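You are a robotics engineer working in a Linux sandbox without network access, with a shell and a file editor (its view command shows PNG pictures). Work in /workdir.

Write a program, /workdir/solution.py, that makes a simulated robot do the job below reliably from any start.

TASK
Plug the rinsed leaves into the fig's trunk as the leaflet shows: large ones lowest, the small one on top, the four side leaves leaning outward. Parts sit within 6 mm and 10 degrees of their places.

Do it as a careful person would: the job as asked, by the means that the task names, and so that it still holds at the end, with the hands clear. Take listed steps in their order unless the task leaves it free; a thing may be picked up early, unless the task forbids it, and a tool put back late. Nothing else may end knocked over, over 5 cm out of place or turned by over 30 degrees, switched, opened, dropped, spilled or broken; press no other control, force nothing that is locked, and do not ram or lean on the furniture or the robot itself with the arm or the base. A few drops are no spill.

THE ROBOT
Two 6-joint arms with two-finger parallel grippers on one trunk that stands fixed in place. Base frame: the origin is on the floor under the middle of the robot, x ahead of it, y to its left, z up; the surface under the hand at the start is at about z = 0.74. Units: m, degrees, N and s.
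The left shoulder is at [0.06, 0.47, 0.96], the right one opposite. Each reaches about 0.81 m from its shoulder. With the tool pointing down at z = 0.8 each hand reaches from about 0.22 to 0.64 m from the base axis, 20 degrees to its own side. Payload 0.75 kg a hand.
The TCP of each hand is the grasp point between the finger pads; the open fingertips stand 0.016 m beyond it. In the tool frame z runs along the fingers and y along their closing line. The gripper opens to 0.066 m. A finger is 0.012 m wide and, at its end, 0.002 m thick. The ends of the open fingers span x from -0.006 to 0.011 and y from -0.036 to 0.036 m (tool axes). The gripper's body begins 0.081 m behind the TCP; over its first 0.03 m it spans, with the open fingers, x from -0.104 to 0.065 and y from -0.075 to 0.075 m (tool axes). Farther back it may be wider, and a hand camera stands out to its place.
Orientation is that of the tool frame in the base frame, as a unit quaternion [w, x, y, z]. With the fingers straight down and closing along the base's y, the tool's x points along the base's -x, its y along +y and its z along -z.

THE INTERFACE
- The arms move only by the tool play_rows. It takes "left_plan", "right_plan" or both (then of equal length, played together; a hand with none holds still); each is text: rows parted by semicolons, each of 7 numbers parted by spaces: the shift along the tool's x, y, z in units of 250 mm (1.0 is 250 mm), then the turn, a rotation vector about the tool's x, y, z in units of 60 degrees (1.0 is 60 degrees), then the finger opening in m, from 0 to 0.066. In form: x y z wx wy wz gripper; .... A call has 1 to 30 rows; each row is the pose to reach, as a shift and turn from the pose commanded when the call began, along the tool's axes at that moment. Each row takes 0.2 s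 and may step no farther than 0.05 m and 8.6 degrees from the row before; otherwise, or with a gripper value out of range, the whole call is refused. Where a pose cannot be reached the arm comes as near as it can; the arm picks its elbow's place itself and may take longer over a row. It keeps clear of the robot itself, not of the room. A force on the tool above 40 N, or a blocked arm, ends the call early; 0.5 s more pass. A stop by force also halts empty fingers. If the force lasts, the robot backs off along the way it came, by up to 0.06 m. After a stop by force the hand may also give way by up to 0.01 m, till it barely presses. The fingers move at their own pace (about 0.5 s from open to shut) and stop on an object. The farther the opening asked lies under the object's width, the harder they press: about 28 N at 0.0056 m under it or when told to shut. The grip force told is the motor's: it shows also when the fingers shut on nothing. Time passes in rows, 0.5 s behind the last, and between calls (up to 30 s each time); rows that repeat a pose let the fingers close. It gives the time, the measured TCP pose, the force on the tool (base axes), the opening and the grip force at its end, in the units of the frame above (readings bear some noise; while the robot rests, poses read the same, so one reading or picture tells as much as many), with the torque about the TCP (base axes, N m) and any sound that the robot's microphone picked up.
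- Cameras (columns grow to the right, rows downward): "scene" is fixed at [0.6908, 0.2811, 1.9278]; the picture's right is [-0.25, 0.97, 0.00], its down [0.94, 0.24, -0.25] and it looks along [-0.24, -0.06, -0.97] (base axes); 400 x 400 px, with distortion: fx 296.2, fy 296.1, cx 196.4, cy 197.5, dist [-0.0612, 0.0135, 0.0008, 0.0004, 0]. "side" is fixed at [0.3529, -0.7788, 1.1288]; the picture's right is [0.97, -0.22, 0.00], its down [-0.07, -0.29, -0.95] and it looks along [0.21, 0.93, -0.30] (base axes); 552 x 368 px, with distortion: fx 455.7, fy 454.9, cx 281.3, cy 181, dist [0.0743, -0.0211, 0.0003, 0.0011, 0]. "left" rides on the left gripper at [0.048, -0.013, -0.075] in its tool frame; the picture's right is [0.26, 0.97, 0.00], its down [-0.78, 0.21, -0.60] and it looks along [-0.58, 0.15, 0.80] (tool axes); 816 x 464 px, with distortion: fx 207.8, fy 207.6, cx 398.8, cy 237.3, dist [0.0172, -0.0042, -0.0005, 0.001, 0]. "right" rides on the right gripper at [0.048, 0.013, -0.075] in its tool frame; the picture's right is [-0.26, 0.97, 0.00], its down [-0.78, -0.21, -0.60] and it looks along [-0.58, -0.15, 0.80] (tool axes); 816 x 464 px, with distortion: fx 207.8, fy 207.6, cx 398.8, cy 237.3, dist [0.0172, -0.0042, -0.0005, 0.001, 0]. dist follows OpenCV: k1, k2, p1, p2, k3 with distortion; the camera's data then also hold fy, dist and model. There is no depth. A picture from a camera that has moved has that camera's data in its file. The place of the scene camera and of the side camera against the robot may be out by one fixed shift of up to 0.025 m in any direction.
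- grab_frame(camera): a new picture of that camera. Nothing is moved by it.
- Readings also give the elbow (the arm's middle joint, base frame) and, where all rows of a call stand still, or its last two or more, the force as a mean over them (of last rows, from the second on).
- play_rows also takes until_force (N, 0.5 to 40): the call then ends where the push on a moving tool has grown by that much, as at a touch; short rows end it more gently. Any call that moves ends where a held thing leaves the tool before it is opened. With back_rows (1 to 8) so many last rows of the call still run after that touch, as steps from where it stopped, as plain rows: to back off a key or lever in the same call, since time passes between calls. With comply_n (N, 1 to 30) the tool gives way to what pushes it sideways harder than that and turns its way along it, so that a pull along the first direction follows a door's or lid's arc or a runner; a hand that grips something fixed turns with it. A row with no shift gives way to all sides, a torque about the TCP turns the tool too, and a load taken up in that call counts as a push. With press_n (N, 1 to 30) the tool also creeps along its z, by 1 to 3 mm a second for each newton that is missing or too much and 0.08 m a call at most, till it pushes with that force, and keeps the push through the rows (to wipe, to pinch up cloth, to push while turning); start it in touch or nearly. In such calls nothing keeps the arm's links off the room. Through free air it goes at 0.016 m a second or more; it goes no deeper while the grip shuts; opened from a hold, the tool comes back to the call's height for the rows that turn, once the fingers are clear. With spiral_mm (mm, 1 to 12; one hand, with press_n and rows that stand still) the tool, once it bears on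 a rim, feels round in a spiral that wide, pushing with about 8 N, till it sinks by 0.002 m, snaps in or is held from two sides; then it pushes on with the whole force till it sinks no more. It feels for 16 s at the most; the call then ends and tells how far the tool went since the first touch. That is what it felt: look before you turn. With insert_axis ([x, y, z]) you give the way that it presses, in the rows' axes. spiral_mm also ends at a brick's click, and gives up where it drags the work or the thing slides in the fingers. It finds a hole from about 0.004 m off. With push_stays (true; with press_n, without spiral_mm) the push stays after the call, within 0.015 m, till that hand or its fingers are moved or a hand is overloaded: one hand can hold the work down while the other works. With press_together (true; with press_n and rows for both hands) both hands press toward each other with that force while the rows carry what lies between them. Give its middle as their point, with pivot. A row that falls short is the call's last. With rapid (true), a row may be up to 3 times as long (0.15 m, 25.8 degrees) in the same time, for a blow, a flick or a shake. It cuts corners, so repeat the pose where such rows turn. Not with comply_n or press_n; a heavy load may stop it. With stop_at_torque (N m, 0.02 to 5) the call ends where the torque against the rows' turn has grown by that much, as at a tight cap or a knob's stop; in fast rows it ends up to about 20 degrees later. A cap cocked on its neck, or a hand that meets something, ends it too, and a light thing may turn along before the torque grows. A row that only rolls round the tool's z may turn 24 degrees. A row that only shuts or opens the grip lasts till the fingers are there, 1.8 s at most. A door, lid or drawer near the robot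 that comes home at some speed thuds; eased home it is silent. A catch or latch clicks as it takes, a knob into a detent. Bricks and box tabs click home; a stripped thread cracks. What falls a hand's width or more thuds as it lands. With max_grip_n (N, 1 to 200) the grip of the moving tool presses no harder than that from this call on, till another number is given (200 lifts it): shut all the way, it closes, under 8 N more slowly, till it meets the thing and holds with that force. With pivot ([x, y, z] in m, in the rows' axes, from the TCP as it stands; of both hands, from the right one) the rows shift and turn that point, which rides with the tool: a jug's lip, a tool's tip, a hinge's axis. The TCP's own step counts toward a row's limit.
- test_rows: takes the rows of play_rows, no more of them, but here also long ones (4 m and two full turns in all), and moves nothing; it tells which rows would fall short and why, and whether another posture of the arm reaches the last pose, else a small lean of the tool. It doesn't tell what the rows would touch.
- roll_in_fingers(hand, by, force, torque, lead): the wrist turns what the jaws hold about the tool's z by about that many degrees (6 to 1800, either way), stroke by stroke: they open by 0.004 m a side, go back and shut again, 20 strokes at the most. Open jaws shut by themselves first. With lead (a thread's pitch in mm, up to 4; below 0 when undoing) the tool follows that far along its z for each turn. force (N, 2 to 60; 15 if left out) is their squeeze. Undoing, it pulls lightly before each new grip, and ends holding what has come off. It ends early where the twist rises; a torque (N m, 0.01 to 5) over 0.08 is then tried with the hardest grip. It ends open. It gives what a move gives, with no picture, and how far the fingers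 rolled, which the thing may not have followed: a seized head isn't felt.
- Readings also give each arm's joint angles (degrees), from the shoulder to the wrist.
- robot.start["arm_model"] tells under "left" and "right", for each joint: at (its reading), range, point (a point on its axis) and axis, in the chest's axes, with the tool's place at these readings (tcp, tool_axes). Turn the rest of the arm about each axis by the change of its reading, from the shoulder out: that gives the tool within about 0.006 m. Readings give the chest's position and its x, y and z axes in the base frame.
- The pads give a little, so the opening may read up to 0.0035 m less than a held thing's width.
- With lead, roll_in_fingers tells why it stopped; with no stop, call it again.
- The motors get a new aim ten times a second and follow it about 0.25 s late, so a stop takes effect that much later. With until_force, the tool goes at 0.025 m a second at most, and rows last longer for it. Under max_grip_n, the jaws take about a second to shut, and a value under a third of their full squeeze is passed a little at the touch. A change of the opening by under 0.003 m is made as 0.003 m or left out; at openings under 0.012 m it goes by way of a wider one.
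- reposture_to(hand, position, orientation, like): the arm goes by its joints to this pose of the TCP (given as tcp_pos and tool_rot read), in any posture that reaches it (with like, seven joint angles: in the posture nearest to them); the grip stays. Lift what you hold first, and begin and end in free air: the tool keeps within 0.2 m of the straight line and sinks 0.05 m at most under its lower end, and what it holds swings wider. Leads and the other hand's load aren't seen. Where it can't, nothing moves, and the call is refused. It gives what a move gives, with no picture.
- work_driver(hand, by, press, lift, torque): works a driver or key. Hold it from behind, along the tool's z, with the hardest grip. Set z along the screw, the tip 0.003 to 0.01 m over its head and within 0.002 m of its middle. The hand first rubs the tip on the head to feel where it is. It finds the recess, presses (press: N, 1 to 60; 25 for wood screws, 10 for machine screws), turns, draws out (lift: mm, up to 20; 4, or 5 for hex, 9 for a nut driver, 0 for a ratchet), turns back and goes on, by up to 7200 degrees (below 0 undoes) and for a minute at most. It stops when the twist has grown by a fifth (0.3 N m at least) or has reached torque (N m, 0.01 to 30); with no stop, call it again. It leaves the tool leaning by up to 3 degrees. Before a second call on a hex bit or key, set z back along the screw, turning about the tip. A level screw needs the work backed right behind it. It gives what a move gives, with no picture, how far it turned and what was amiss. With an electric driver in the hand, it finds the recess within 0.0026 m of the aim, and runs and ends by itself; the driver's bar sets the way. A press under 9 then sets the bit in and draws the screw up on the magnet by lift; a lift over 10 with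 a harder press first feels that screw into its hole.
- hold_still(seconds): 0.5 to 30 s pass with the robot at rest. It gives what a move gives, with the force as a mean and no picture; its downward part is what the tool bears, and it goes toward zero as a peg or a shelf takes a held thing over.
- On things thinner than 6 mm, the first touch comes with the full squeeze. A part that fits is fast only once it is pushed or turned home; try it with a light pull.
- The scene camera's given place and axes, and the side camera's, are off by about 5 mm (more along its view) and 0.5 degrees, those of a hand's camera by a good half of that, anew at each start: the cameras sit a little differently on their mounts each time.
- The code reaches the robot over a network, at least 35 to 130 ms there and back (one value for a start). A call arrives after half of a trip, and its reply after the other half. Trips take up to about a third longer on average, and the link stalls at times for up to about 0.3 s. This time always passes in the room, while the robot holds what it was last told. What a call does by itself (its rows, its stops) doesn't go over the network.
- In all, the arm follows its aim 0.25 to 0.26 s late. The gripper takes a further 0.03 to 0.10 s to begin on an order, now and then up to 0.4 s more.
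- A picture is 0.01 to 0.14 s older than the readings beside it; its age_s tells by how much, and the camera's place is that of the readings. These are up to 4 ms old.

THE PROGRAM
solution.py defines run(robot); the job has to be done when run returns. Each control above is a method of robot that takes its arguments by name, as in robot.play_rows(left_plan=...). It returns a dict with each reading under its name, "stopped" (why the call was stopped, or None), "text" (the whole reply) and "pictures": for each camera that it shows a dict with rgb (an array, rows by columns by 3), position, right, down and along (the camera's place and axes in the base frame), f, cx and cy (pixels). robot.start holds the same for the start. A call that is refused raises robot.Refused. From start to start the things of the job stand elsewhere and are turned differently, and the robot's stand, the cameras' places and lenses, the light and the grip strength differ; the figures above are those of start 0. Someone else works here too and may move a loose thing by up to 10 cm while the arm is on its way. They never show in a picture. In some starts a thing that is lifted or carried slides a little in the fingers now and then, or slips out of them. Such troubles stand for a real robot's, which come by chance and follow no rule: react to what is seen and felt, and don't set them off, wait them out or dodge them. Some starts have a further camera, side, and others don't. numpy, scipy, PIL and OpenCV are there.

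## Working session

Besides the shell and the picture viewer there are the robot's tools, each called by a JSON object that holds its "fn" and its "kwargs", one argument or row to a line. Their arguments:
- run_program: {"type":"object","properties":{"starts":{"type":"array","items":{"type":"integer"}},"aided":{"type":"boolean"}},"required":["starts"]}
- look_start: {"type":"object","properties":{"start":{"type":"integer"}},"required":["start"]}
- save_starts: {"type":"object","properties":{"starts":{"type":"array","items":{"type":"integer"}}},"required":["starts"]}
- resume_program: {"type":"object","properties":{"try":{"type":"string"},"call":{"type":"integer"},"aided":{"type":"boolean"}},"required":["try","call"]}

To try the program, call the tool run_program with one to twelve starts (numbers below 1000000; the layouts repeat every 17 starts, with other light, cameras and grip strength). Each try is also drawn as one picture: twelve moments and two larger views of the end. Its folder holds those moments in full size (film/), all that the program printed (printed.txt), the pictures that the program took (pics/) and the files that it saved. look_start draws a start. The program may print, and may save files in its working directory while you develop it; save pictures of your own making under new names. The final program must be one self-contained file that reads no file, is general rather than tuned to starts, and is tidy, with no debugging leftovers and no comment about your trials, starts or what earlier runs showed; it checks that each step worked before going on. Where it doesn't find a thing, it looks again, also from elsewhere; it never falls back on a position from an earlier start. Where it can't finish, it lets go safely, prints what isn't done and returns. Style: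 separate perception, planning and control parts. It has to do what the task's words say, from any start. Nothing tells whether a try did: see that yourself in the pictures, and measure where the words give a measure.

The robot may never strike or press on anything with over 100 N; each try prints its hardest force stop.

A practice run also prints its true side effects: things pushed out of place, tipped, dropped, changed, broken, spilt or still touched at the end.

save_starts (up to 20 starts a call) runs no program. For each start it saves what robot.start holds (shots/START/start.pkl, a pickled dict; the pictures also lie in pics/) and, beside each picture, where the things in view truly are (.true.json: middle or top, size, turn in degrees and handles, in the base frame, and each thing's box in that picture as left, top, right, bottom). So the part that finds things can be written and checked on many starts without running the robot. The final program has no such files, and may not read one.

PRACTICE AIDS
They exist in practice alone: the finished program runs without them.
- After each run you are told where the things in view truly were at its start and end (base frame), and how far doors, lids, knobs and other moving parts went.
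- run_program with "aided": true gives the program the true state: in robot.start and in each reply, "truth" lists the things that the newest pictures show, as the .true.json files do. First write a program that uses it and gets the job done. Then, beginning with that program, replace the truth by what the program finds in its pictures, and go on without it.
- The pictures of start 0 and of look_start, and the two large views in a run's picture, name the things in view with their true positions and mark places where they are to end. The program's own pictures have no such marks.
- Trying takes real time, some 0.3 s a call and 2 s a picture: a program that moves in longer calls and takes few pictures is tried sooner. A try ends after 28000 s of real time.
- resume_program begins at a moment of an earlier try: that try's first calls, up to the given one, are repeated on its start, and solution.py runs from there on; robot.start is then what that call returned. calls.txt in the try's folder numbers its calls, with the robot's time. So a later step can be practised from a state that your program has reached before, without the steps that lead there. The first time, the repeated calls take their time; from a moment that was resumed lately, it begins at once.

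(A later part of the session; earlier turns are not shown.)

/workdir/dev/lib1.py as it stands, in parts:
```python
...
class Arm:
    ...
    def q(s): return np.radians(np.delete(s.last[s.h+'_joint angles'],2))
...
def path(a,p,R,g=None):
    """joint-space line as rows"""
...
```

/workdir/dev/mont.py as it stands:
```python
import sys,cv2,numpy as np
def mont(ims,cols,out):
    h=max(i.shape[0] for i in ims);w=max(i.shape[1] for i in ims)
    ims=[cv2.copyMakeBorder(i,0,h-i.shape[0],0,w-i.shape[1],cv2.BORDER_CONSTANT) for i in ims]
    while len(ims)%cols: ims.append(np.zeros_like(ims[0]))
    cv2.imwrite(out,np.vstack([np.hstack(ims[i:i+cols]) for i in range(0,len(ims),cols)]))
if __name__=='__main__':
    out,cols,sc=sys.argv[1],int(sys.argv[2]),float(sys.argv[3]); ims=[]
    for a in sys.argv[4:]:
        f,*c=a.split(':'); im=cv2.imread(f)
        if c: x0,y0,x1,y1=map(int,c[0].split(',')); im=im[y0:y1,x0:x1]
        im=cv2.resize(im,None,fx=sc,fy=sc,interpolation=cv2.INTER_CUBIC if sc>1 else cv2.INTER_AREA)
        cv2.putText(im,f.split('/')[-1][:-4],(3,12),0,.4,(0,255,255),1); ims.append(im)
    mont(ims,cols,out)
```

View /workdir/tmp/a.png

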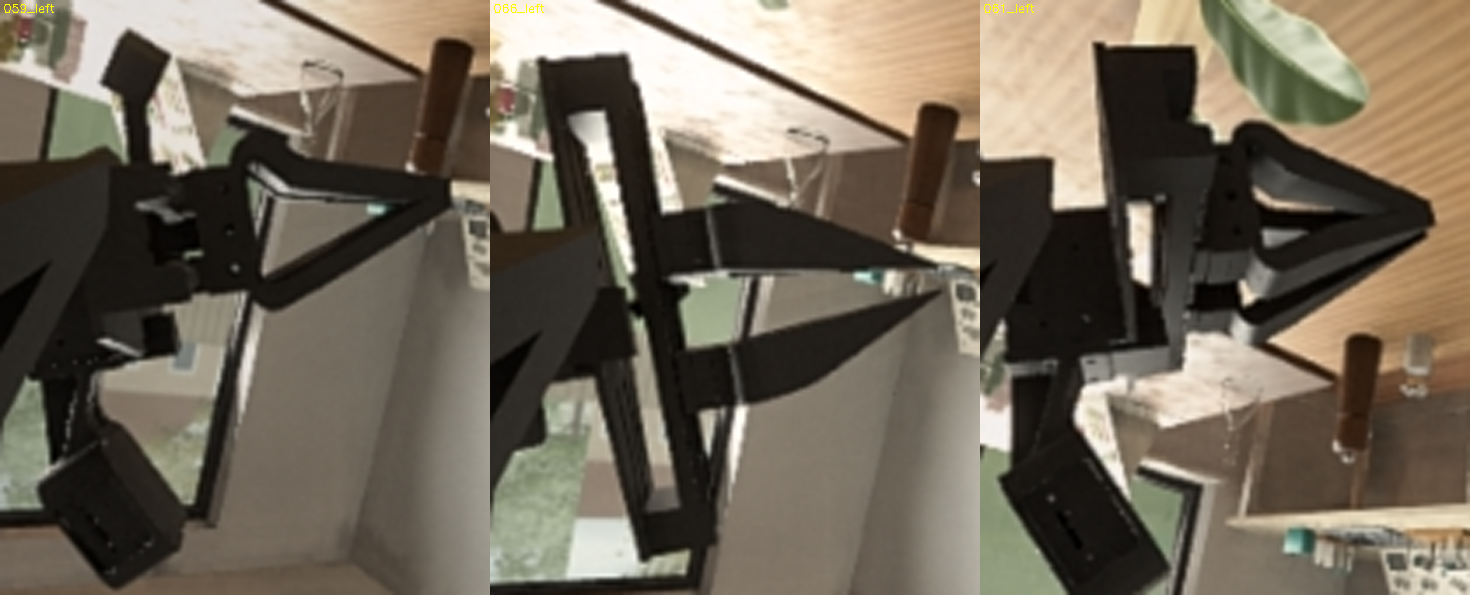

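View /workdir/tmp/b.png

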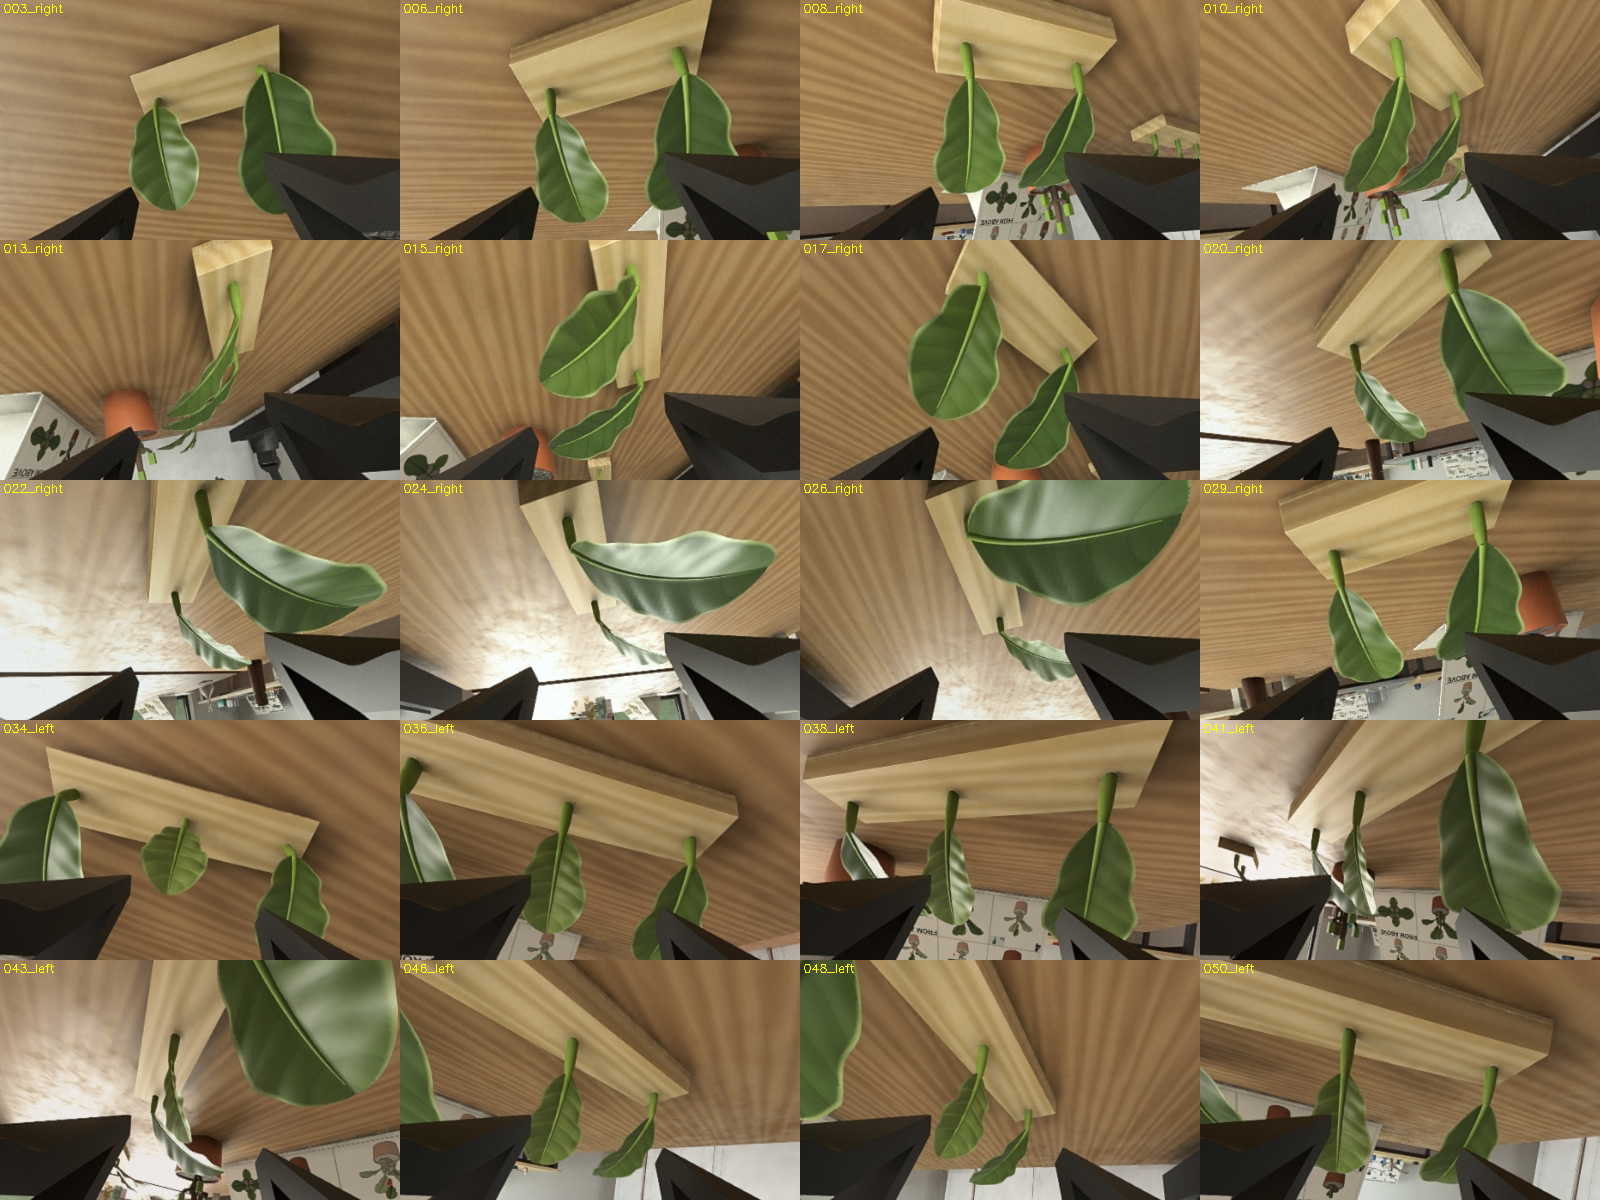

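```bash
cd /workdir; python3 - <<'E'
import cv2,numpy as np,sys,pickle
sys.path.insert(0,'dev'); from mont import mont
ims=[]
for s in range(0,16):
    d=pickle.load(open(f'shots/{s}/start.pkl','rb'))
    im=d['pictures']['right']['rgb'][150:250,300:500,::-1].copy(); im=cv2.resize(im,None,fx=2,fy=2,interpolation=cv2.INTER_CUBIC)
    for u in ((332,208),(465,173)): cv2.drawMarker(im,((u[0]-300)*2,(u[1]-150)*2),(0,255,255),0,10,1)
    ims.append(im); print(s,[(p['f'],p['cx'],p['cy'],p['dist'][:2]) for c,p in d['pictures'].items() if c=='right'],end=' ')
mont(ims,4,'tmp/a.png')
E
```

```text
0 [(207.8, 398.8, 237.3, array([ 0.0172, -0.0042]))] 1 [(207.8, 398.8, 237.3, array([ 0.0172, -0.0042]))] 2 [(207.8, 398.8, 237.3, array([ 0.0172, -0.0042]))] 3 [(207.8, 398.8, 237.3, array([ 0.0172, -0.0042]))] 4 [(207.8, 398.8, 237.3, array([ 0.0172, -0.0042]))] 5 [(207.8, 398.8, 237.3, array([ 0.0172, -0.0042]))] 6 [(207.8, 398.8, 237.3, array([ 0.0172, -0.0042]))] 7 [(207.8, 398.8, 237.3, array([ 0.0172, -0.0042]))] 8 [(207.8, 398.8, 237.3, array([ 0.0172, -0.0042]))] 9 [(207.8, 398.8, 237.3, array([ 0.0172, -0.0042]))] 10 [(207.8, 398.8, 237.3, array([ 0.0172, -0.0042]))] 11 [(207.8, 398.8, 237.3, array([ 0.0172, -0.0042]))] 12 [(207.8, 398.8, 237.3, array([ 0.0172, -0.0042]))] 13 [(207.8, 398.8, 237.3, array([ 0.0172, -0.0042]))] 14 [(207.8, 398.8, 237.3, array([ 0.0172, -0.0042]))] 15 [(207.8, 398.8, 237.3, array([ 0.0172, -0.0042]))] 
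```

View /workdir/tmp/a.png

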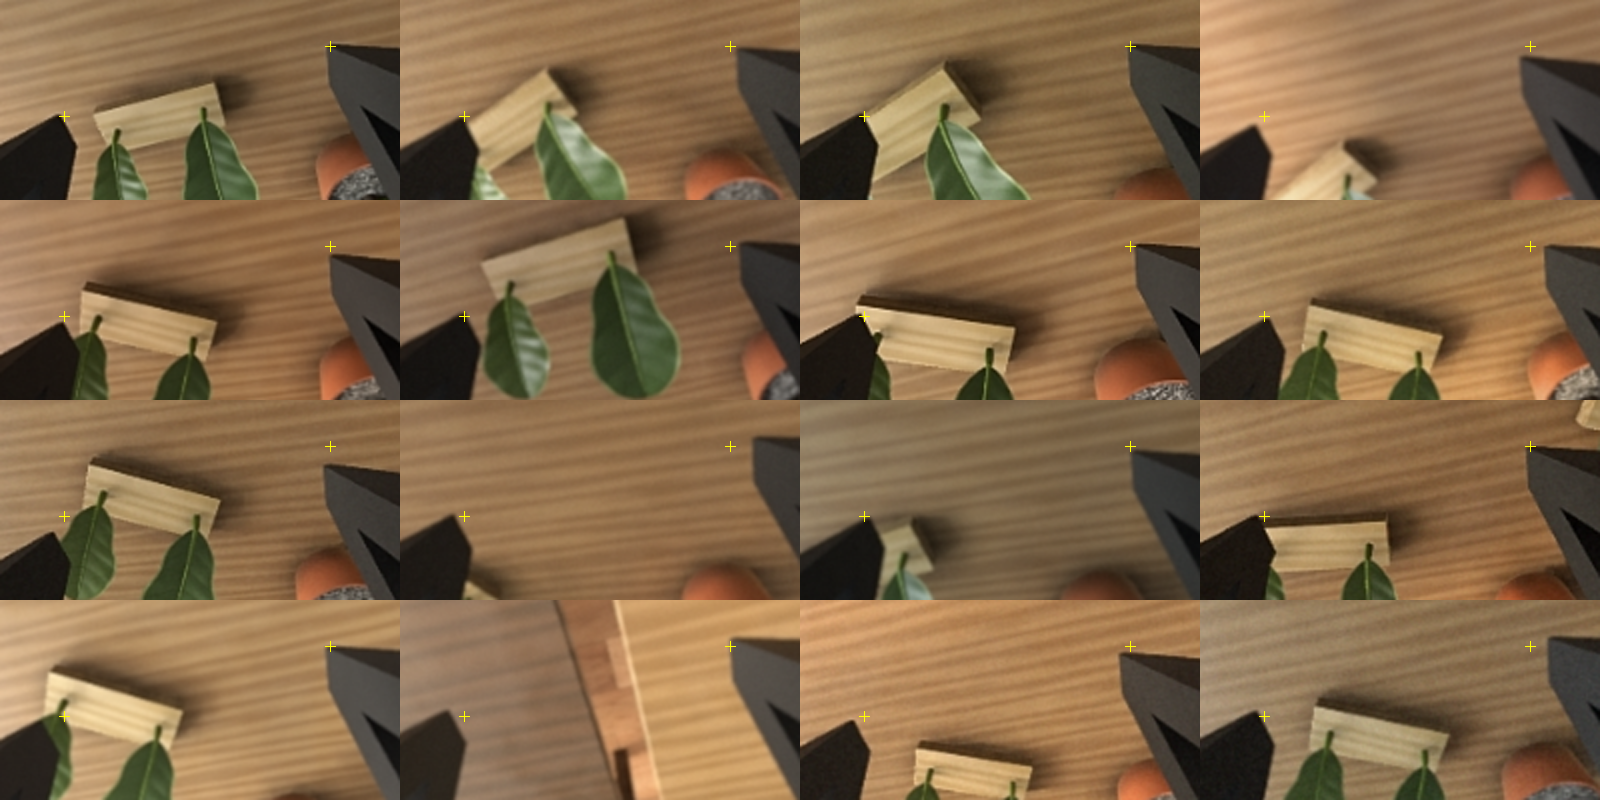

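```bash
cd /workdir; mkdir -p src; cat > src/a_geom.py <<'E'
"""Plugs five artificial leaves into the sockets of a potted fig trunk."""
import cv2
import numpy as np
from scipy.spatial import ConvexHull
from scipy.spatial.transform import Rotation

MM = 1e-3
DEG = np.pi / 180
UP = np.array([0.0, 0.0, 1.0])


# ============================================================ geometry

def unit(v):
    v = np.asarray(v, float)
    return v / np.maximum(np.linalg.norm(v, axis=-1, keepdims=True), 1e-12)


def wrap(angle):
    return (angle + np.pi) % (2 * np.pi) - np.pi


def rot(vector):
    return cv2.Rodrigues(np.asarray(vector, float))[0]


def rotvec(matrix):
    return Rotation.from_matrix(matrix).as_rotvec()


def pose(position=(0, 0, 0), matrix=np.eye(3)):
    """A rigid transform as a 4 x 4 matrix."""
    T = np.eye(4)
    T[:3, :3], T[:3, 3] = matrix, position
    return T


def upright(position, yaw):
    return pose(position, rot(UP * yaw))


def inv(T):
    return pose(-T[:3, :3].T @ T[:3, 3], T[:3, :3].T)


def apply(T, points):
    return np.asarray(points) @ T[:3, :3].T + T[:3, 3]


def nudge(step):
    """The transform of a six-number step: shift, then rotation vector."""
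    return pose(step[:3], rot(step[3:]))


def step_of(T):
    return np.r_[T[:3, 3], rotvec(T[:3, :3])]


def heading(T):
    return np.arctan2(T[1, 0], T[0, 0])


def bearing(v):
    return np.arctan2(v[1], v[0])


class Solid:
    """The convex hull of some points."""

    def __init__(self, points):
        hull = ConvexHull(points)
        self.points = np.asarray(points, float)[hull.vertices]
        planes = hull.equations[np.unique(hull.equations.round(5), axis=0, return_index=True)[1]]
        self.normals, self.offsets = planes[:, :3], planes[:, 3]
        self.centre = (self.points.min(0) + self.points.max(0)) / 2
        self.radius = np.linalg.norm(self.points - self.centre, axis=1).max()

    def distance(self, points):
        """A lower bound of the signed distance of each point."""
        return (points @ self.normals.T + self.offsets).max(-1)

    def hides(self, eye, points, margin=0.0):
        """Which of the points lie behind the solid as seen from the eye."""
        rays = points - eye
        rate = rays @ self.normals.T
        room = margin - (self.normals @ eye + self.offsets)
        with np.errstate(divide="ignore", invalid="ignore"):
            t = room / rate
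        enter = np.where(rate < 0, t, 0).max(1)
        leave = np.where(rate >= 0, t, np.inf).min(1)
        return (enter < leave) & (enter < 1 - (1.5 * MM + 2 * margin) / np.linalg.norm(rays, axis=1))
E
cat > dev/vis0.py <<'E'
import sys,pickle,json
exec(open('/workdir/src/a_geom.py').read())
np.set_printoptions(precision=2,suppress=True,linewidth=200)
from mont import mont
ANY,GREEN,DARK=0,1,2
class Picture:
    def __init__(s,d):
        s.rgb=d['rgb']; s.im=d['rgb'].astype(np.float32)
        u,_,vt=np.linalg.svd(np.c_[d['right'],d['down'],d['along']]); s.pose=pose(d['position'],u@vt)
        s.f=np.array([d['f'],d.get('fy',d['f'])]); s.c=np.array([d['cx'],d['cy']]); s.k=np.array(d.get('dist',np.zeros(5)),float)
    def pixels(s,X):
        z=np.maximum(X[...,2],1e-3);x=X[...,0]/z;y=X[...,1]/z;r=np.minimum(x*x+y*y,5.5);k1,k2,p1,p2,k3=s.k
        g=1+r*(k1+r*(k2+r*k3))
        return np.stack([x*g+2*p1*x*y+p2*(r+2*x*x),y*g+p1*(r+2*y*y)+2*p2*x*y],-1)*s.f+s.c
    def sample(s,u): 
        u=u.astype(np.float32); return cv2.remap(s.im,u[...,0],u[...,1],cv2.INTER_LINEAR,borderMode=cv2.BORDER_REPLICATE)
    def inside(s,u,m=3): h,w=s.im.shape[:2]; return (u[:,0]>m)&(u[:,1]>m)&(u[:,0]<w-m)&(u[:,1]<h-m)
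def greenness(P): return (P[...,1]-P[...,0]+.25*(P[...,1]-P[...,2]))/(P[...,1]+P[...,0]+20)
def normals(pic,X,T,O):
    u=pic.pixels(X); t=unit(pic.pixels(X+T*2e-4)-u); n=np.c_[-t[:,1],t[:,0]]
    sg=np.sum((pic.pixels(X+O*2e-4)-u)*n,1); return u,n*np.where(sg<0,-1,1)[:,None]
def find(pic,u,n,kind,reach):
    s=np.arange(-reach-2,reach+2.01,.5); t=np.c_[n[:,1],-n[:,0]]
    P=sum(pic.sample(u[:,None]+n[:,None]*s[:,None]+t[:,None]*k) for k in (-1.2,0,1.2))/3
    D=P[:,5:-3]-P[:,3:-5]; inner=P[:,:-8]; outer=P[:,8:]; s=s[4:-4]
    lum=D.mean(-1); mag=np.sqrt(lum**2+4*((D-lum[...,None])**2).mean(-1))
    st=mag/((inner+outer).mean(-1)/2+25)
    g=np.clip((greenness(inner)+.02)/.08,0.02,1)
    st=np.where(kind[:,None]==GREEN,st*g,st); st=np.where(kind[:,None]==DARK,st*(lum>0)*np.clip((130-inner.mean(-1))/50,0,1),st)
    pk=np.zeros(mag.shape,bool); pk[:,1:-1]=(mag[:,1:-1]>=mag[:,:-2])&(mag[:,1:-1]>mag[:,2:])
    sc=pk*st/(st+.12)*np.exp(-.5*(s/(.8*reach))**2); j=np.clip(sc.argmax(1),1,len(s)-2); i=np.arange(len(u))
    a,b,c=mag[i,j-1],mag[i,j],mag[i,j+1]; off=s[j]+.5*np.clip(.5*(a-c)/np.minimum(a-2*b+c,-1e-6),-1,1)
    w=pk[i,j]*st[i,j]**2/(st[i,j]**2+.05**2)
    return off,w
def seg(a,b,out,kind,n):
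    a=np.array(a,float);b=np.array(b,float); k=(np.arange(n)+.5)/n
    return np.c_[a+(b-a)*k[:,None],np.tile(unit(b-a),(n,1)),np.tile(out,(n,1)),np.full(n,kind)]
def box_edges(c,h,eye,kind,sp,inner=ANY,skip_bottom=False):
    c=np.array(c,float);h=np.array(h,float);E=[];I=np.eye(3)
    for a in range(3):
        b,d=(a+1)%3,(a+2)%3
        for sb in(-1,1):
            for sd in(-1,1):
                v1=sb*(eye[b]-c[b])>h[b]; v2=sd*(eye[d]-c[d])>h[d]
                if not(v1 or v2): continue
                if skip_bottom and ((b==2 and sb<0) or (d==2 and sd<0)): continue
                m=c+I[b]*sb*h[b]+I[d]*sd*h[d]; e=I[a]*(h[a]-min(.001,h[a]*.2))
                E.append(seg(m-e,m+e,I[b]*sb*(not v1 or v2)+I[d]*sd*(not v2 or v1),inner if v1 and v2 else kind,max(3,int(2*h[a]/sp))))
    return np.vstack(E)
def cone_edges(c,z0,r0,z1,r1,eye,kind,n):
    d=eye[:2]-np.array(c[:2]); D=np.linalg.norm(d); re=r0+(r1-r0)*(eye[2]-z0)/(z1-z0)
    if abs(re)>=D: return np.zeros((0,10))
    E=[]
    for sg in(-1,1):
        a=bearing(d)+sg*np.arccos(re/D); o=np.array([np.cos(a),np.sin(a),0]); b=np.array([c[0],c[1],0])
        E.append(seg(b+o*r0+UP*z0,b+o*r1+UP*z1,o,kind,n))
    return np.vstack(E)
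def corners(c,h): return np.array([[a,b,d] for a in(-1,1) for b in(-1,1) for d in(-1,1)])*h+c
def draw(pic,sets,crop=None,s=2):
    im=cv2.resize(pic.rgb[...,::-1],None,fx=s,fy=s,interpolation=cv2.INTER_CUBIC)
    for U,col in sets:
        for u in U:
            if abs(u).max()<3000: cv2.circle(im,tuple((((u+.5)*s-.5)*16).astype(int)),12,col,-1,cv2.LINE_AA,4)
    if crop is not None: x0,y0,x1,y1=[max(0,int(v)) for v in crop]; im=im[y0*s:y1*s,x0*s:x1*s]
    return im
def qmat(q): return Rotation.from_quat([q[1],q[2],q[3],q[0]]).as_matrix()
def loadpic(path):
    d=json.load(open(path[:-4]+'.json')); d['rgb']=cv2.imread(path)[...,::-1].copy(); return Picture(d)
def mount(h):
    s=1 if h=='right' else -1
    a=unit([-.5768,-.1525*s,.8025]); r=unit([-.256*s,.9667,0]); r=unit(r-a*(a@r)); return pose([.048,.013*s,-.075],np.c_[r,np.cross(a,r),a])
def gn(groups,x,prior,sched,verbose=False):
    """groups: list of (pic, fn(x)->(X,T,O,kind) in the camera frame, idx of params, visible(x)->mask); prior(x)->residuals"""
    x=np.array(x,float)
    for reach in sched:
        H=np.zeros((len(x),len(x)));g=np.zeros(len(x));sup=[]
        for pic,fn,idx,vis in groups:
            X,T,O,kind,f2=fn(x); u,n=normals(pic,X,T,O); ok=pic.inside(u)&(X[:,2]>.01)
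            if vis: ok&=vis(x,X)
            if ok.sum()<3: sup.append(0); continue
            off,w=find(pic,u[ok],n[ok],kind[ok],reach)
            J=np.zeros((ok.sum(),len(idx)))
            for c,i in enumerate(idx):
                y=x.copy();y[i]+=1e-5; J[:,c]=np.sum((pic.pixels(f2(y)[ok])-u[ok])*n[ok],1)/1e-5
            sup.append(np.mean((w>.4)&(abs(off)<1)))
            w=w/(1+(off/(.25*reach))**2)**1.5/(.25*reach)**2*.3
            H[np.ix_(idx,idx)]+=J.T@(J*w[:,None]); g[idx]+=J.T@(w*off)
        r=prior(x); Jp=np.array([(prior(x+1e-6*e)-r)/1e-6 for e in np.eye(len(x))]).T
        x=x+np.linalg.solve(H+Jp.T@Jp,g-Jp.T@r)
        if verbose: print(reach,np.round(np.mean(sup),3))
    return x,sup
E
cat > dev/fitfing.py <<'E'
from vis0 import *
R='../runs/'
data=[(R+'003_start2/pics/009_right.png',.066),(R+'007_start2/pics/003_right.png',.066),(R+'007_start2/pics/017_right.png',.066),(R+'005_start2/pics/011_right.png',.0299),(R+'005_start2/pics/018_right.png',.0299),(R+'004_start2/pics/006_right.png',.0299),(R+'007_start2/pics/056_right.png',.0072),(R+'004_start2/pics/024_right.png',0.)]
ims=[cv2.resize(np.clip((loadpic(f).rgb[140:430,200:680,::-1]/255.)**.6*255,0,255).astype(np.uint8),None,fx=1.6,fy=1.6,interpolation=cv2.INTER_CUBIC) for f,w in [data[i] for i in (1,3,6,7)]]
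mont(ims,2,'../tmp/a.png')
E
cd dev; python3 fitfing.py
```

```text
(no output)
```

View /workdir/tmp/a.png

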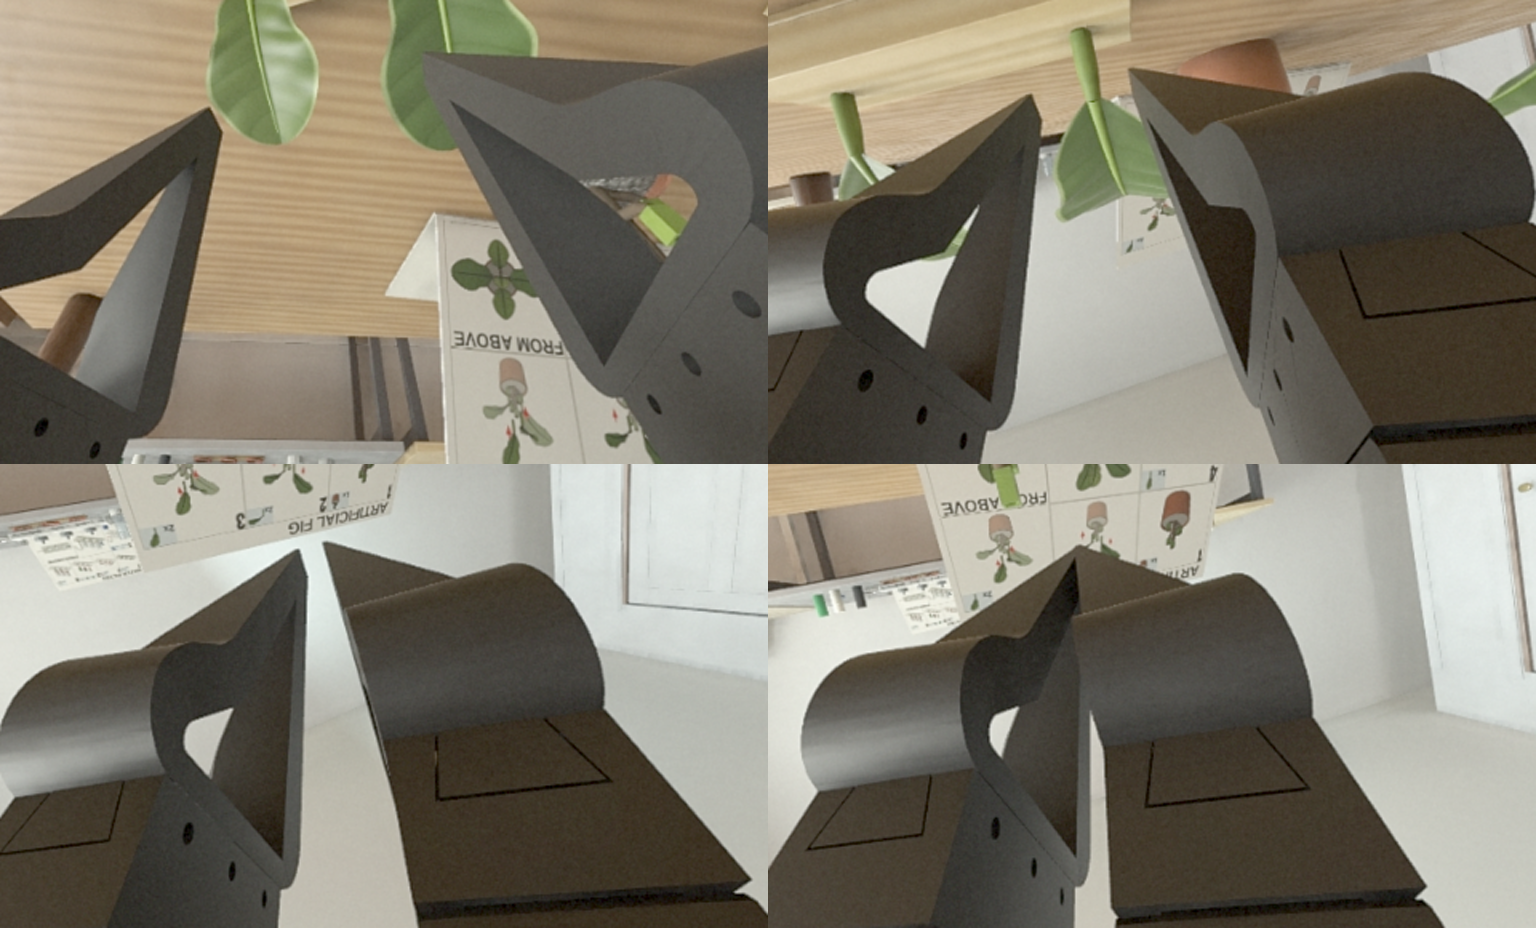

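```bash
cd /workdir; cat > dev/fitfing.py <<'E'
from vis0 import *
from scipy.optimize import least_squares
R='../runs/'
data=[(R+'007_start2/pics/003_right.png',.066),(R+'005_start2/pics/011_right.png',.0299),(R+'007_start2/pics/056_right.png',.0072),(R+'004_start2/pics/024_right.png',0.)]
pics=[loadpic(f) for f,w in data]
o=[(0,0),(768,0),(0,464),(768,464)]
def un(i,p): return (np.array(p)-o[i]+.5)/1.6-.5+[200,140]
# vertex: [(image, side, pixel)]
V=dict(A=[(0,1,(423,53)),(0,-1,(212,108)),(1,1,(1129,68)),(1,-1,(1032,94)),(2,1,(323,542)),(2,-1,(300,549))],
B=[(0,1,(424,82)),(0,-1,(221,132)),(1,1,(1132,95)),(1,-1,(1042,122)),(2,-1,(307,577))],
hole_top=[(0,1,(605,368)),(0,-1,(139,413)),(1,1,(1248,375)),(1,-1,(991,402)),(2,-1,(283,857)),(3,-1,(1077,858))],
C=[(0,1,(594,385)),(0,-1,(165,412)),(1,1,(1244,385)),(1,-1,(1010,408)),(2,-1,(299,865)),(3,-1,(1090,866))],
kink=[(0,1,(560,103)),(0,-1,(62,215)),(1,1,(1192,134)),(1,-1,(918,195)),(2,-1,(222,643))],
seam_in=[(1,1,(1279,258)),(2,1,(386,740)),(2,-1,(165,777)),(3,1,(1104,747)),(3,-1,(972,775))],
seam_out=[(2,1,(605,709)),(3,1,(1312,716)),(2,-1,(14,798)),(3,-1,(818,793))],
base_out=[(2,1,(750,880)),(3,1,(1425,886))],base_in=[(1,1,(1374,428)),(2,1,(418,905)),(3,1,(1113,908))])
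names=list(V)
def res(x):
    T=inv(pose([0,x[0],0])@mount('right')@pose(matrix=rot(x[1:4]))); r=list(x[1:4]/.005*.3)
    for k,nm in enumerate(names):
        p=x[4+3*k:7+3*k]
        for i,s,u in V[nm]: r+=list(pics[i].pixels(apply(T,[p[0],s*(p[1]+data[i][1]/2),p[2]]))-un(i,u))
    return np.array(r)
r=least_squares(res,[0,0,0,0]+[0,0,-.01]*len(names)); print(r.x[:4]*1e3,np.std(r.fun)); 
for k,nm in enumerate(names): print(nm,r.x[4+3*k:7+3*k]*1e3)
print(r.fun.round(1))
E
cd dev; python3 fitfing.py
```

```text
[ 0.45 -0.72 -9.77  8.59] 1.9810515539662668
A [ 8.21  0.1  18.89]
B [ 0.69 -0.56 15.26]
hole_top [-16.55   6.93 -53.15]
C [-24.65   6.97 -51.91]
kink [ 20.26   5.48 -36.65]
seam_in [ 19.     7.89 -56.43]
seam_out [ 19.59  26.29 -56.65]
base_out [ 25.56  23.21 -69.85]
base_in [ 20.28   8.02 -68.71]
[-0.  -0.6  0.5  0.2 -0.4 -0.3 -0.2 -0.1  0.5  0.5 -0.1  0.3  0.3 -0.1 -0.2  1.4  0.1  0.1  0.4  0.4  1.5 -0.  -1.5  1.1 -1.2  0.7 -2.  -0.7 -0.8 -0.5  1.   1.9  0.1  1.7  1.8 -2.2 -0.1 -2.2 -5.1
 -1.1  3.4  0.4  1.2  1.7  0.7  0.5  1.6 -2.6 -0.1  4.9 -0.4 -1.  -0.4 -0.8  0.3  5.1 -1.3  1.7 -0.5 -2.8  1.1 -3.4  1.7  0.9 -0.6  4.9  0.8 -4.3 -2.3 -4.9 -0.2  4.2 -0.3  2.3  0.4 -3.5  0.8 -0.
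 -0.2  0.   0.3  1.2 -0.4 -6.  -0.1  4.8  0.5]
```

```bash
cd /workdir; cat >> dev/fitfing.py <<'E'
print('separate')
keys=[(nm,s) for nm in names for s in (1,-1) if sum(1 for v in V[nm] if v[1]==s)>=2]
def res(x):
    T=inv(mount('right')@pose(matrix=rot(x[1:4]))); r=list(x[1:4]/.005*.3); d=np.r_[0,0,x[4:8]]; d=np.r_[0,x[4],x[5],0]
    for k,(nm,s) in enumerate(keys):
        p=x[6+3*k:9+3*k]
        for i,s2,u in V[nm]:
            if s2==s: r+=list(pics[i].pixels(apply(T,[p[0],s*(p[1]+data[i][1]/2+d[i]),p[2]]))-un(i,u))
    return np.array(r)
r=least_squares(res,[0]*6+[0,0,-.01]*len(keys)); print(r.x[:6]*1e3,np.std(r.fun)); 
for k,nm in enumerate(keys): print(nm,r.x[6+3*k:9+3*k]*1e3)
print(r.fun.round(1))
E
cd dev; python3 fitfing.py | sed -n '/separate/,$p'
```

```text
separate
[-1198.27    -2.95   -13.47    -0.57     1.3      1.3 ] 0.7386341680740888
('A', 1) [10.08 -2.01 14.74]
('A', -1) [ 9.69 -0.99 14.6 ]
('B', 1) [ 3.02 -2.91 11.92]
('B', -1) [ 1.47 -0.94 12.55]
('hole_top', 1) [-13.2    5.01 -54.21]
('hole_top', -1) [-15.63   6.11 -53.73]
('C', 1) [-18.12   4.47 -54.25]
('C', -1) [-23.43   5.91 -52.28]
('kink', 1) [ 20.76   3.64 -36.95]
('kink', -1) [ 20.63   5.   -37.85]
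('seam_in', 1) [ 18.78   6.64 -56.08]
('seam_in', -1) [ 16.11   9.44 -55.22]
('seam_out', 1) [ 18.3   25.88 -55.68]
('seam_out', -1) [ 19.22  26.3  -56.81]
('base_out', 1) [ 17.41  26.45 -67.81]
('base_in', 1) [ 18.56   6.84 -68.3 ]
[-0.2 -0.8 -0.  -0.2 -0.2  0.4  0.1 -0.2  0.1  0.  -0.4 -0.2  0.3  0.2  0.1 -0.1 -0.4  0.1  0.4  0.6  0.6 -1.1 -0.5  0.5 -0.1 -0.1 -1.   0.1  1.   0.2 -2.  -0.5 -0.1 -0.2  2.1  0.6 -0.1 -0.2 -2.7
  0.2  2.9  0.2  1.3  0.1 -0.6 -0.8  0.7  0.5 -1.3  0.1  0.6 -0.1 -0.7 -0.9 -0.7  1.8 -0.3 -0.8  0.9  0.1  0.1 -0.2 -0.1  0.1 -0.1  0.2  1.1 -0.2 -1.1 -0.1 -0.4  0.1  0.5  0.   0.1 -0.  -0.1  0.
  0.1 -0.  -0.1  0.2  0.8 -0.5 -0.8  0.4 -0.1]
```

```bash
cd /workdir; cat > dev/fitblk.py <<'E'
from vis0 import *
FING=np.array([(11,0,16),(11,2,16),(-4,0,16),(-4,2,16),(22,22,-37),(30,5,-48),(30,28,-48),(27,7,-57),(27,28,-57),(-29,6,-50),(-29,28,-50),(-22,7,-70),(-22,28,-70),(20,7,-70),(20,28,-70)])*MM
def fingers(h,w): return [Solid(apply(inv(mount(h)),(FING+[0,w/2,0])*[1,s,1])) for s in(1,-1)]
BL=dict(right=(upright([.444,-.264,.74],19*DEG),.145,[.0525,-.0525]),left=(upright([.423,.195,.74],9*DEG),.25,[.105,0,-.105]))
def block_edges(L,holes,eye):
    return np.vstack([box_edges([0,0,.011],[.028,L/2,.011],eye,ANY,.004,skip_bottom=True)]+[cone_edges([0.0003,y],.023,.0043,.034,.0042,eye,GREEN,8) for y in holes])
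def fit(pic,h,w,TB,L,holes):
    T0=inv(pic.pose)@TB; F=fingers(h,w); C=pose([0,0,-.05])
    def at(x): return C@nudge(x)@inv(C)@T0
    def fn(x):
        T=at(x); E=block_edges(L,holes,inv(T)[:3,3])
        return apply(T,E[:,:3]),E[:,3:6]@T[:3,:3].T,E[:,6:9]@T[:3,:3].T,E[:,9],lambda y:apply(at(y),E[:,:3])
    def vis(x,X):
        ok=~(F[0].hides(np.zeros(3),X,.002)|F[1].hides(np.zeros(3),X,.002)); return ok
    sig=np.array([.006]*3+[.04]*3); best=None; rng=np.random.default_rng(0)
    for k in range(12):
        x,sup=gn([(pic,fn,list(range(6)),vis)],rng.normal(size=6)*sig*(k>0)*.7,lambda x:x/sig,[14,14,10,10,7,5,4,3,2,2])
        if best is None or sup[0]>best[1]: best=(x,sup[0])
    x,s=best; return at(x),s,pic.pixels(fn(x)[0])
if __name__=='__main__':
    L=pickle.load(open('../runs/007_start2/log.pkl','rb')); ims=[];out=[]
    for i,e in enumerate(L[:21]):
        if i==12: continue
        h=list(e['pic'])[0]; pic=Picture(e['pic'][h]); T,s,U=fit(pic,h,e['read'][h+'_width'],*BL[h])
        cam=BL[h][0]@inv(T); tcp_true=cam@inv(mount(h)); tcp=pose(e['read'][h+'_tcp_pos'],qmat(e['read'][h+'_tool_rot']))
        print(i,h,round(s,2),'dp',(tcp_true[:3,3]-tcp[:3,3])*1e3,'drot(tool)',rotvec(tcp[:3,:3].T@tcp_true[:3,:3])/DEG,e['read'][h+'_joint angles'])
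        ims.append(draw(pic,[(U,(255,0,255))],(200,0,600,200),1)); out.append((i,h,T,s))
    mont(ims,4,'../tmp/a.png'); pickle.dump(out,open('blk7.pkl','wb'))
E
cd dev; time python3 fitblk.py
```

```text
0 right 0.85 dp [-0.6  -1.88  3.27] drot(tool) [-0.02  0.62 -0.25] [26.3, 19.8, 0.0, 86.6, -0.5, 70.8, 7.7]
1 right 0.92 dp [ 0.01 -2.91  1.58] drot(tool) [ 0.29  0.72 -0.31] [30.2, 1.4, 0.0, 128.6, -19.1, 20.0, 27.5]
2 right 0.9 dp [ 4.13 -4.37  2.57] drot(tool) [ 0.95  0.19 -0.42] [3.3, 1.4, 0.0, 138.9, -93.8, -32.7, 59.1]
3 right 0.95 dp [ 5.59 -5.42 -0.34] drot(tool) [ 0.74  0.25 -0.42] [-9.4, 21.2, 0.0, 113.8, -118.0, -64.8, 52.5]
4 right 0.91 dp [ 6.01 -4.39  0.39] drot(tool) [ 1.09  0.3  -0.65] [-7.1, 43.3, 0.0, 71.6, -133.6, -94.4, 55.5]
5 right 0.8 dp [ 5.09 -2.17  3.3 ] drot(tool) [ 1.49 -0.16 -0.84] [7.8, 29.8, 0.0, 79.3, -151.8, -80.3, 71.7]
6 right 0.85 dp [4.9  0.73 2.28] drot(tool) [ 0.98 -0.85 -0.66] [16.2, 14.7, 0.0, 99.4, -162.5, -57.8, 118.1]
7 right 0.91 dp [ 1.95 -2.93  4.41] drot(tool) [ 0.15  0.05 -0.45] [56.8, 11.6, 0.0, 127.0, -68.3, 49.3, 122.2]
8 right 0.91 dp [-1.33 -3.06  2.54] drot(tool) [-0.15 -0.8   0.19] [59.8, 28.4, 0.0, 96.5, -47.5, 77.4, 124.6]
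9 right 0.86 dp [-1.26 -0.17  4.13] drot(tool) [ 0.11 -0.43  0.05] [53.9, 44.2, 0.0, 62.3, -35.0, 100.1, 126.0]
10 right 0.86 dp [-0.66 -1.62  3.95] drot(tool) [-0.14 -0.8  -0.06] [43.8, 31.5, 0.0, 73.9, -21.1, 87.5, 118.3]
11 right 0.96 dp [ 3.99 -1.8   5.14] drot(tool) [-0.03 -0.98 -0.32] [34.6, 2.3, 0.0, 149.3, -150.8, 25.8, 162.9]
13 left 0.79 dp [-3.49 -3.19  5.28] drot(tool) [1.63 1.62 2.2 ] [35.1, 21.5, 0.0, 88.6, -2.8, 68.4, 45.0]
14 left 0.62 dp [-7.01  1.69 -4.02] drot(tool) [-0.35  1.84  0.97] [54.4, 14.1, 0.0, 118.2, -52.8, 44.1, 101.5]
15 left 0.75 dp [-1.52 12.4  -3.16] drot(tool) [-2.62  0.78  0.82] [47.5, 8.0, 0.0, 143.6, -131.0, 29.5, 151.9]
16 left 0.91 dp [ 4.76 13.35  6.54] drot(tool) [-2.1  -1.81  0.74] [18.1, 7.0, 0.0, 143.6, -57.5, -29.8, 32.7]
17 left 0.86 dp [1.85 3.53 9.75] drot(tool) [-0.91 -2.27  1.44] [14.5, 9.2, 0.0, 121.5, -126.6, -39.3, 84.9]
18 left 0.32 dp [-8.68  5.58 -1.97] drot(tool) [-2.98  2.03 -1.87] [65.9, 34.3, 0.0, 94.1, -51.6, 78.7, 128.6]
19 left 0.49 dp [-4.87  2.85 -4.74] drot(tool) [-2.45  1.78 -1.31] [59.8, 41.2, 0.0, 71.4, -36.6, 92.8, 126.0]
20 left 0.51 dp [-0.06 -8.83 -7.79] drot(tool) [-1.5   1.62  1.63] [64.5, 23.0, 0.0, 125.6, -83.7, 55.4, 140.8]
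real	0m6.779s
user	0m6.790s
sys	0m0.107s
```

View /workdir/tmp/a.png

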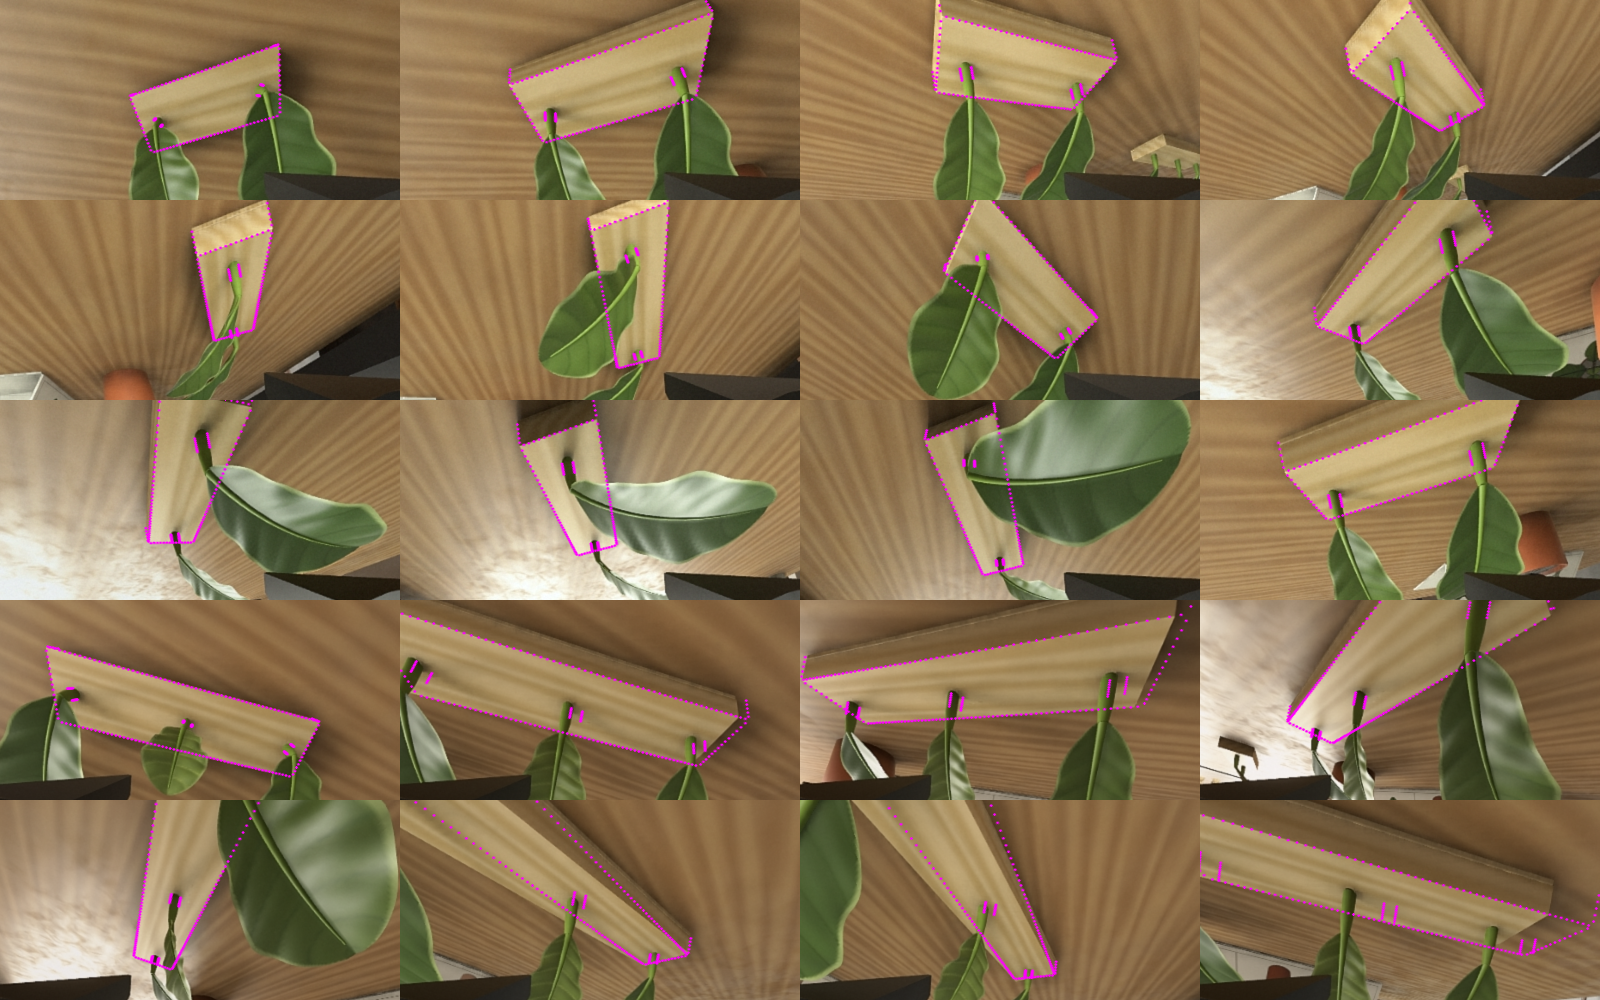

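```bash
cd /workdir; cat > dev/fitleaf.py <<'E'
from fitblk import *
from scipy.interpolate import CubicSpline
L=pickle.load(open('../runs/007_start2/log.pkl','rb')); B=pickle.load(open('blk7.pkl','rb'))
K=13; S=np.array([0,.04,.1,.2,.3,.4,.5,.6,.7,.8,.88,.95,1.0])
W0=np.array([0.06,.3,.52,.72,.76,.8,.93,1,.98,.85,.66,.4,0.02])
ss=np.linspace(0,1,60)
def shape(x,ss=ss):
    x0,z0,Lb,t0,t1,t2=x[:6]; u=np.linspace(0,1,101); th=t0+t1*u+t2*u*u
    mx=x0+Lb*np.r_[0,np.cumsum(np.sin((th[1:]+th[:-1])/2))]/100; mz=z0+Lb*np.r_[0,np.cumsum(np.cos((th[1:]+th[:-1])/2))]/100
    m=np.c_[np.interp(ss,u,mx),np.interp(ss,u,x[6]*u**2),np.interp(ss,u,mz)]; t=np.interp(ss,u,th); N=np.c_[-np.cos(t),0*t,np.sin(t)]
    out=[m]
    for k,sg in enumerate((1,-1)):
        w=CubicSpline(S,x[7+2*K*k:7+2*K*k+K])(ss); h=CubicSpline(S,x[7+2*K*k+K:7+2*K*(k+1)])(ss)
        out.append(m+w[:,None]*[0,sg,0]+h[:,None]*N)
    return out
def outline(x):
    m,a,b=shape(x); E=[]
    for c in (a,b):
        t=unit(np.gradient(c,axis=0)); o=c-(m*.9+.1*m[30]); E.append(np.c_[c,t,unit(o),np.full(len(c),GREEN)][2:])
    return np.vstack(E)
def run(name,views,init,hw,start=None):
    x=np.r_[init,0,np.tile(np.r_[W0*hw,W0*hw*.2],2)]; xi=x.copy()
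    groups=[]
    for pic,T,F in views:
        def fn(x,T=T):
            E=outline(x); return apply(T,E[:,:3]),E[:,3:6]@T[:3,:3].T,E[:,6:9]@T[:3,:3].T,E[:,9],lambda y:apply(T,outline(y)[:,:3])
        groups.append((pic,fn,list(range(len(x))),lambda x,X,F=F:~(F[0].hides(np.zeros(3),X,.003)|F[1].hides(np.zeros(3),X,.003))))
    def prior(x,tight):
        d=(x-xi); P=d[7:].reshape(4,K)
        return np.r_[d[:7]/[.003,.003,.02,.3,.5,.5,.003],np.diff(P,2).ravel()/tight,P.ravel()/.01,P[:,[0,-1]].ravel()/.0007,(P[0]-P[2])/tight/2]
    x,s=gn(groups,x,lambda x:prior(x,.0002),[14,14,10,10,7,7]); x,s=gn(groups,x,lambda x:prior(x,.002),[6,5,4,3,3,2,2])
    m,a,b=shape(x); A=np.vstack([m,a,b]); print(name,np.round(s,2),x[:7]*[1e3,1e3,1e3,57.3,57.3,57.3,1e3],'bbox',A.min(0)*1e3,A.max(0)*1e3)
    ims=[]
    for pic,T,F in views:
        U=pic.pixels(apply(T,outline(x)[:,:3])); M=pic.pixels(apply(T,m[::3])); c=np.clip((U.min(0)+U.max(0))/2,[90,70],[700,390])
        ims.append(draw(pic,[(U[::2],(255,0,255)),(M,(0,0,255))],(c[0]-90,c[1]-70,c[0]+90,c[1]+70),2))
    return x,ims
def views(sel,y,tilt=2):
    out=[]
    for i,h,T,s in B:
        if i in sel: out.append((Picture(L[i]['pic'][h]),T@pose([0,y,.022],rot([0,tilt*DEG,0])),fingers(h,.066)))
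    return out
if __name__=='__main__':
    xl,i1=run('large',views(range(12),.0525),[.004,.026,.132,35*DEG,55*DEG,0],.04)
    xm,i2=run('medium',views(range(12),-.0525),[.003,.026,.102,25*DEG,42*DEG,0],.032)
    mont([i1[k] for k in (0,2,5,7,8,9,10,11)]+[i2[k] for k in (0,2,3,4,5,6,8,11)],4,'../tmp/a.png'); pickle.dump((xl,xm),open('leaf_lm.pkl','wb'))
E
cd dev; time python3 fitleaf.py
```

```text
large [0.98 0.93 0.95 0.81 0.74 0.92 0.87 0.72 0.68 0.58 0.77 0.87] [  1.87  27.   134.83  37.3   54.03  -1.52   0.85] bbox [  1.44 -38.11  27.  ] [118.67  38.53  89.08]
medium [0.98 0.92 0.92 0.84 0.93 0.8  0.7  0.87 0.71 0.4  0.7  0.98] [  1.12  27.49 102.88  26.37  40.6    2.99   0.4 ] bbox [  0.69 -29.95  27.49] [75.33 31.34 95.96]
real	0m12.071s
user	0m12.024s
sys	0m0.252s
```

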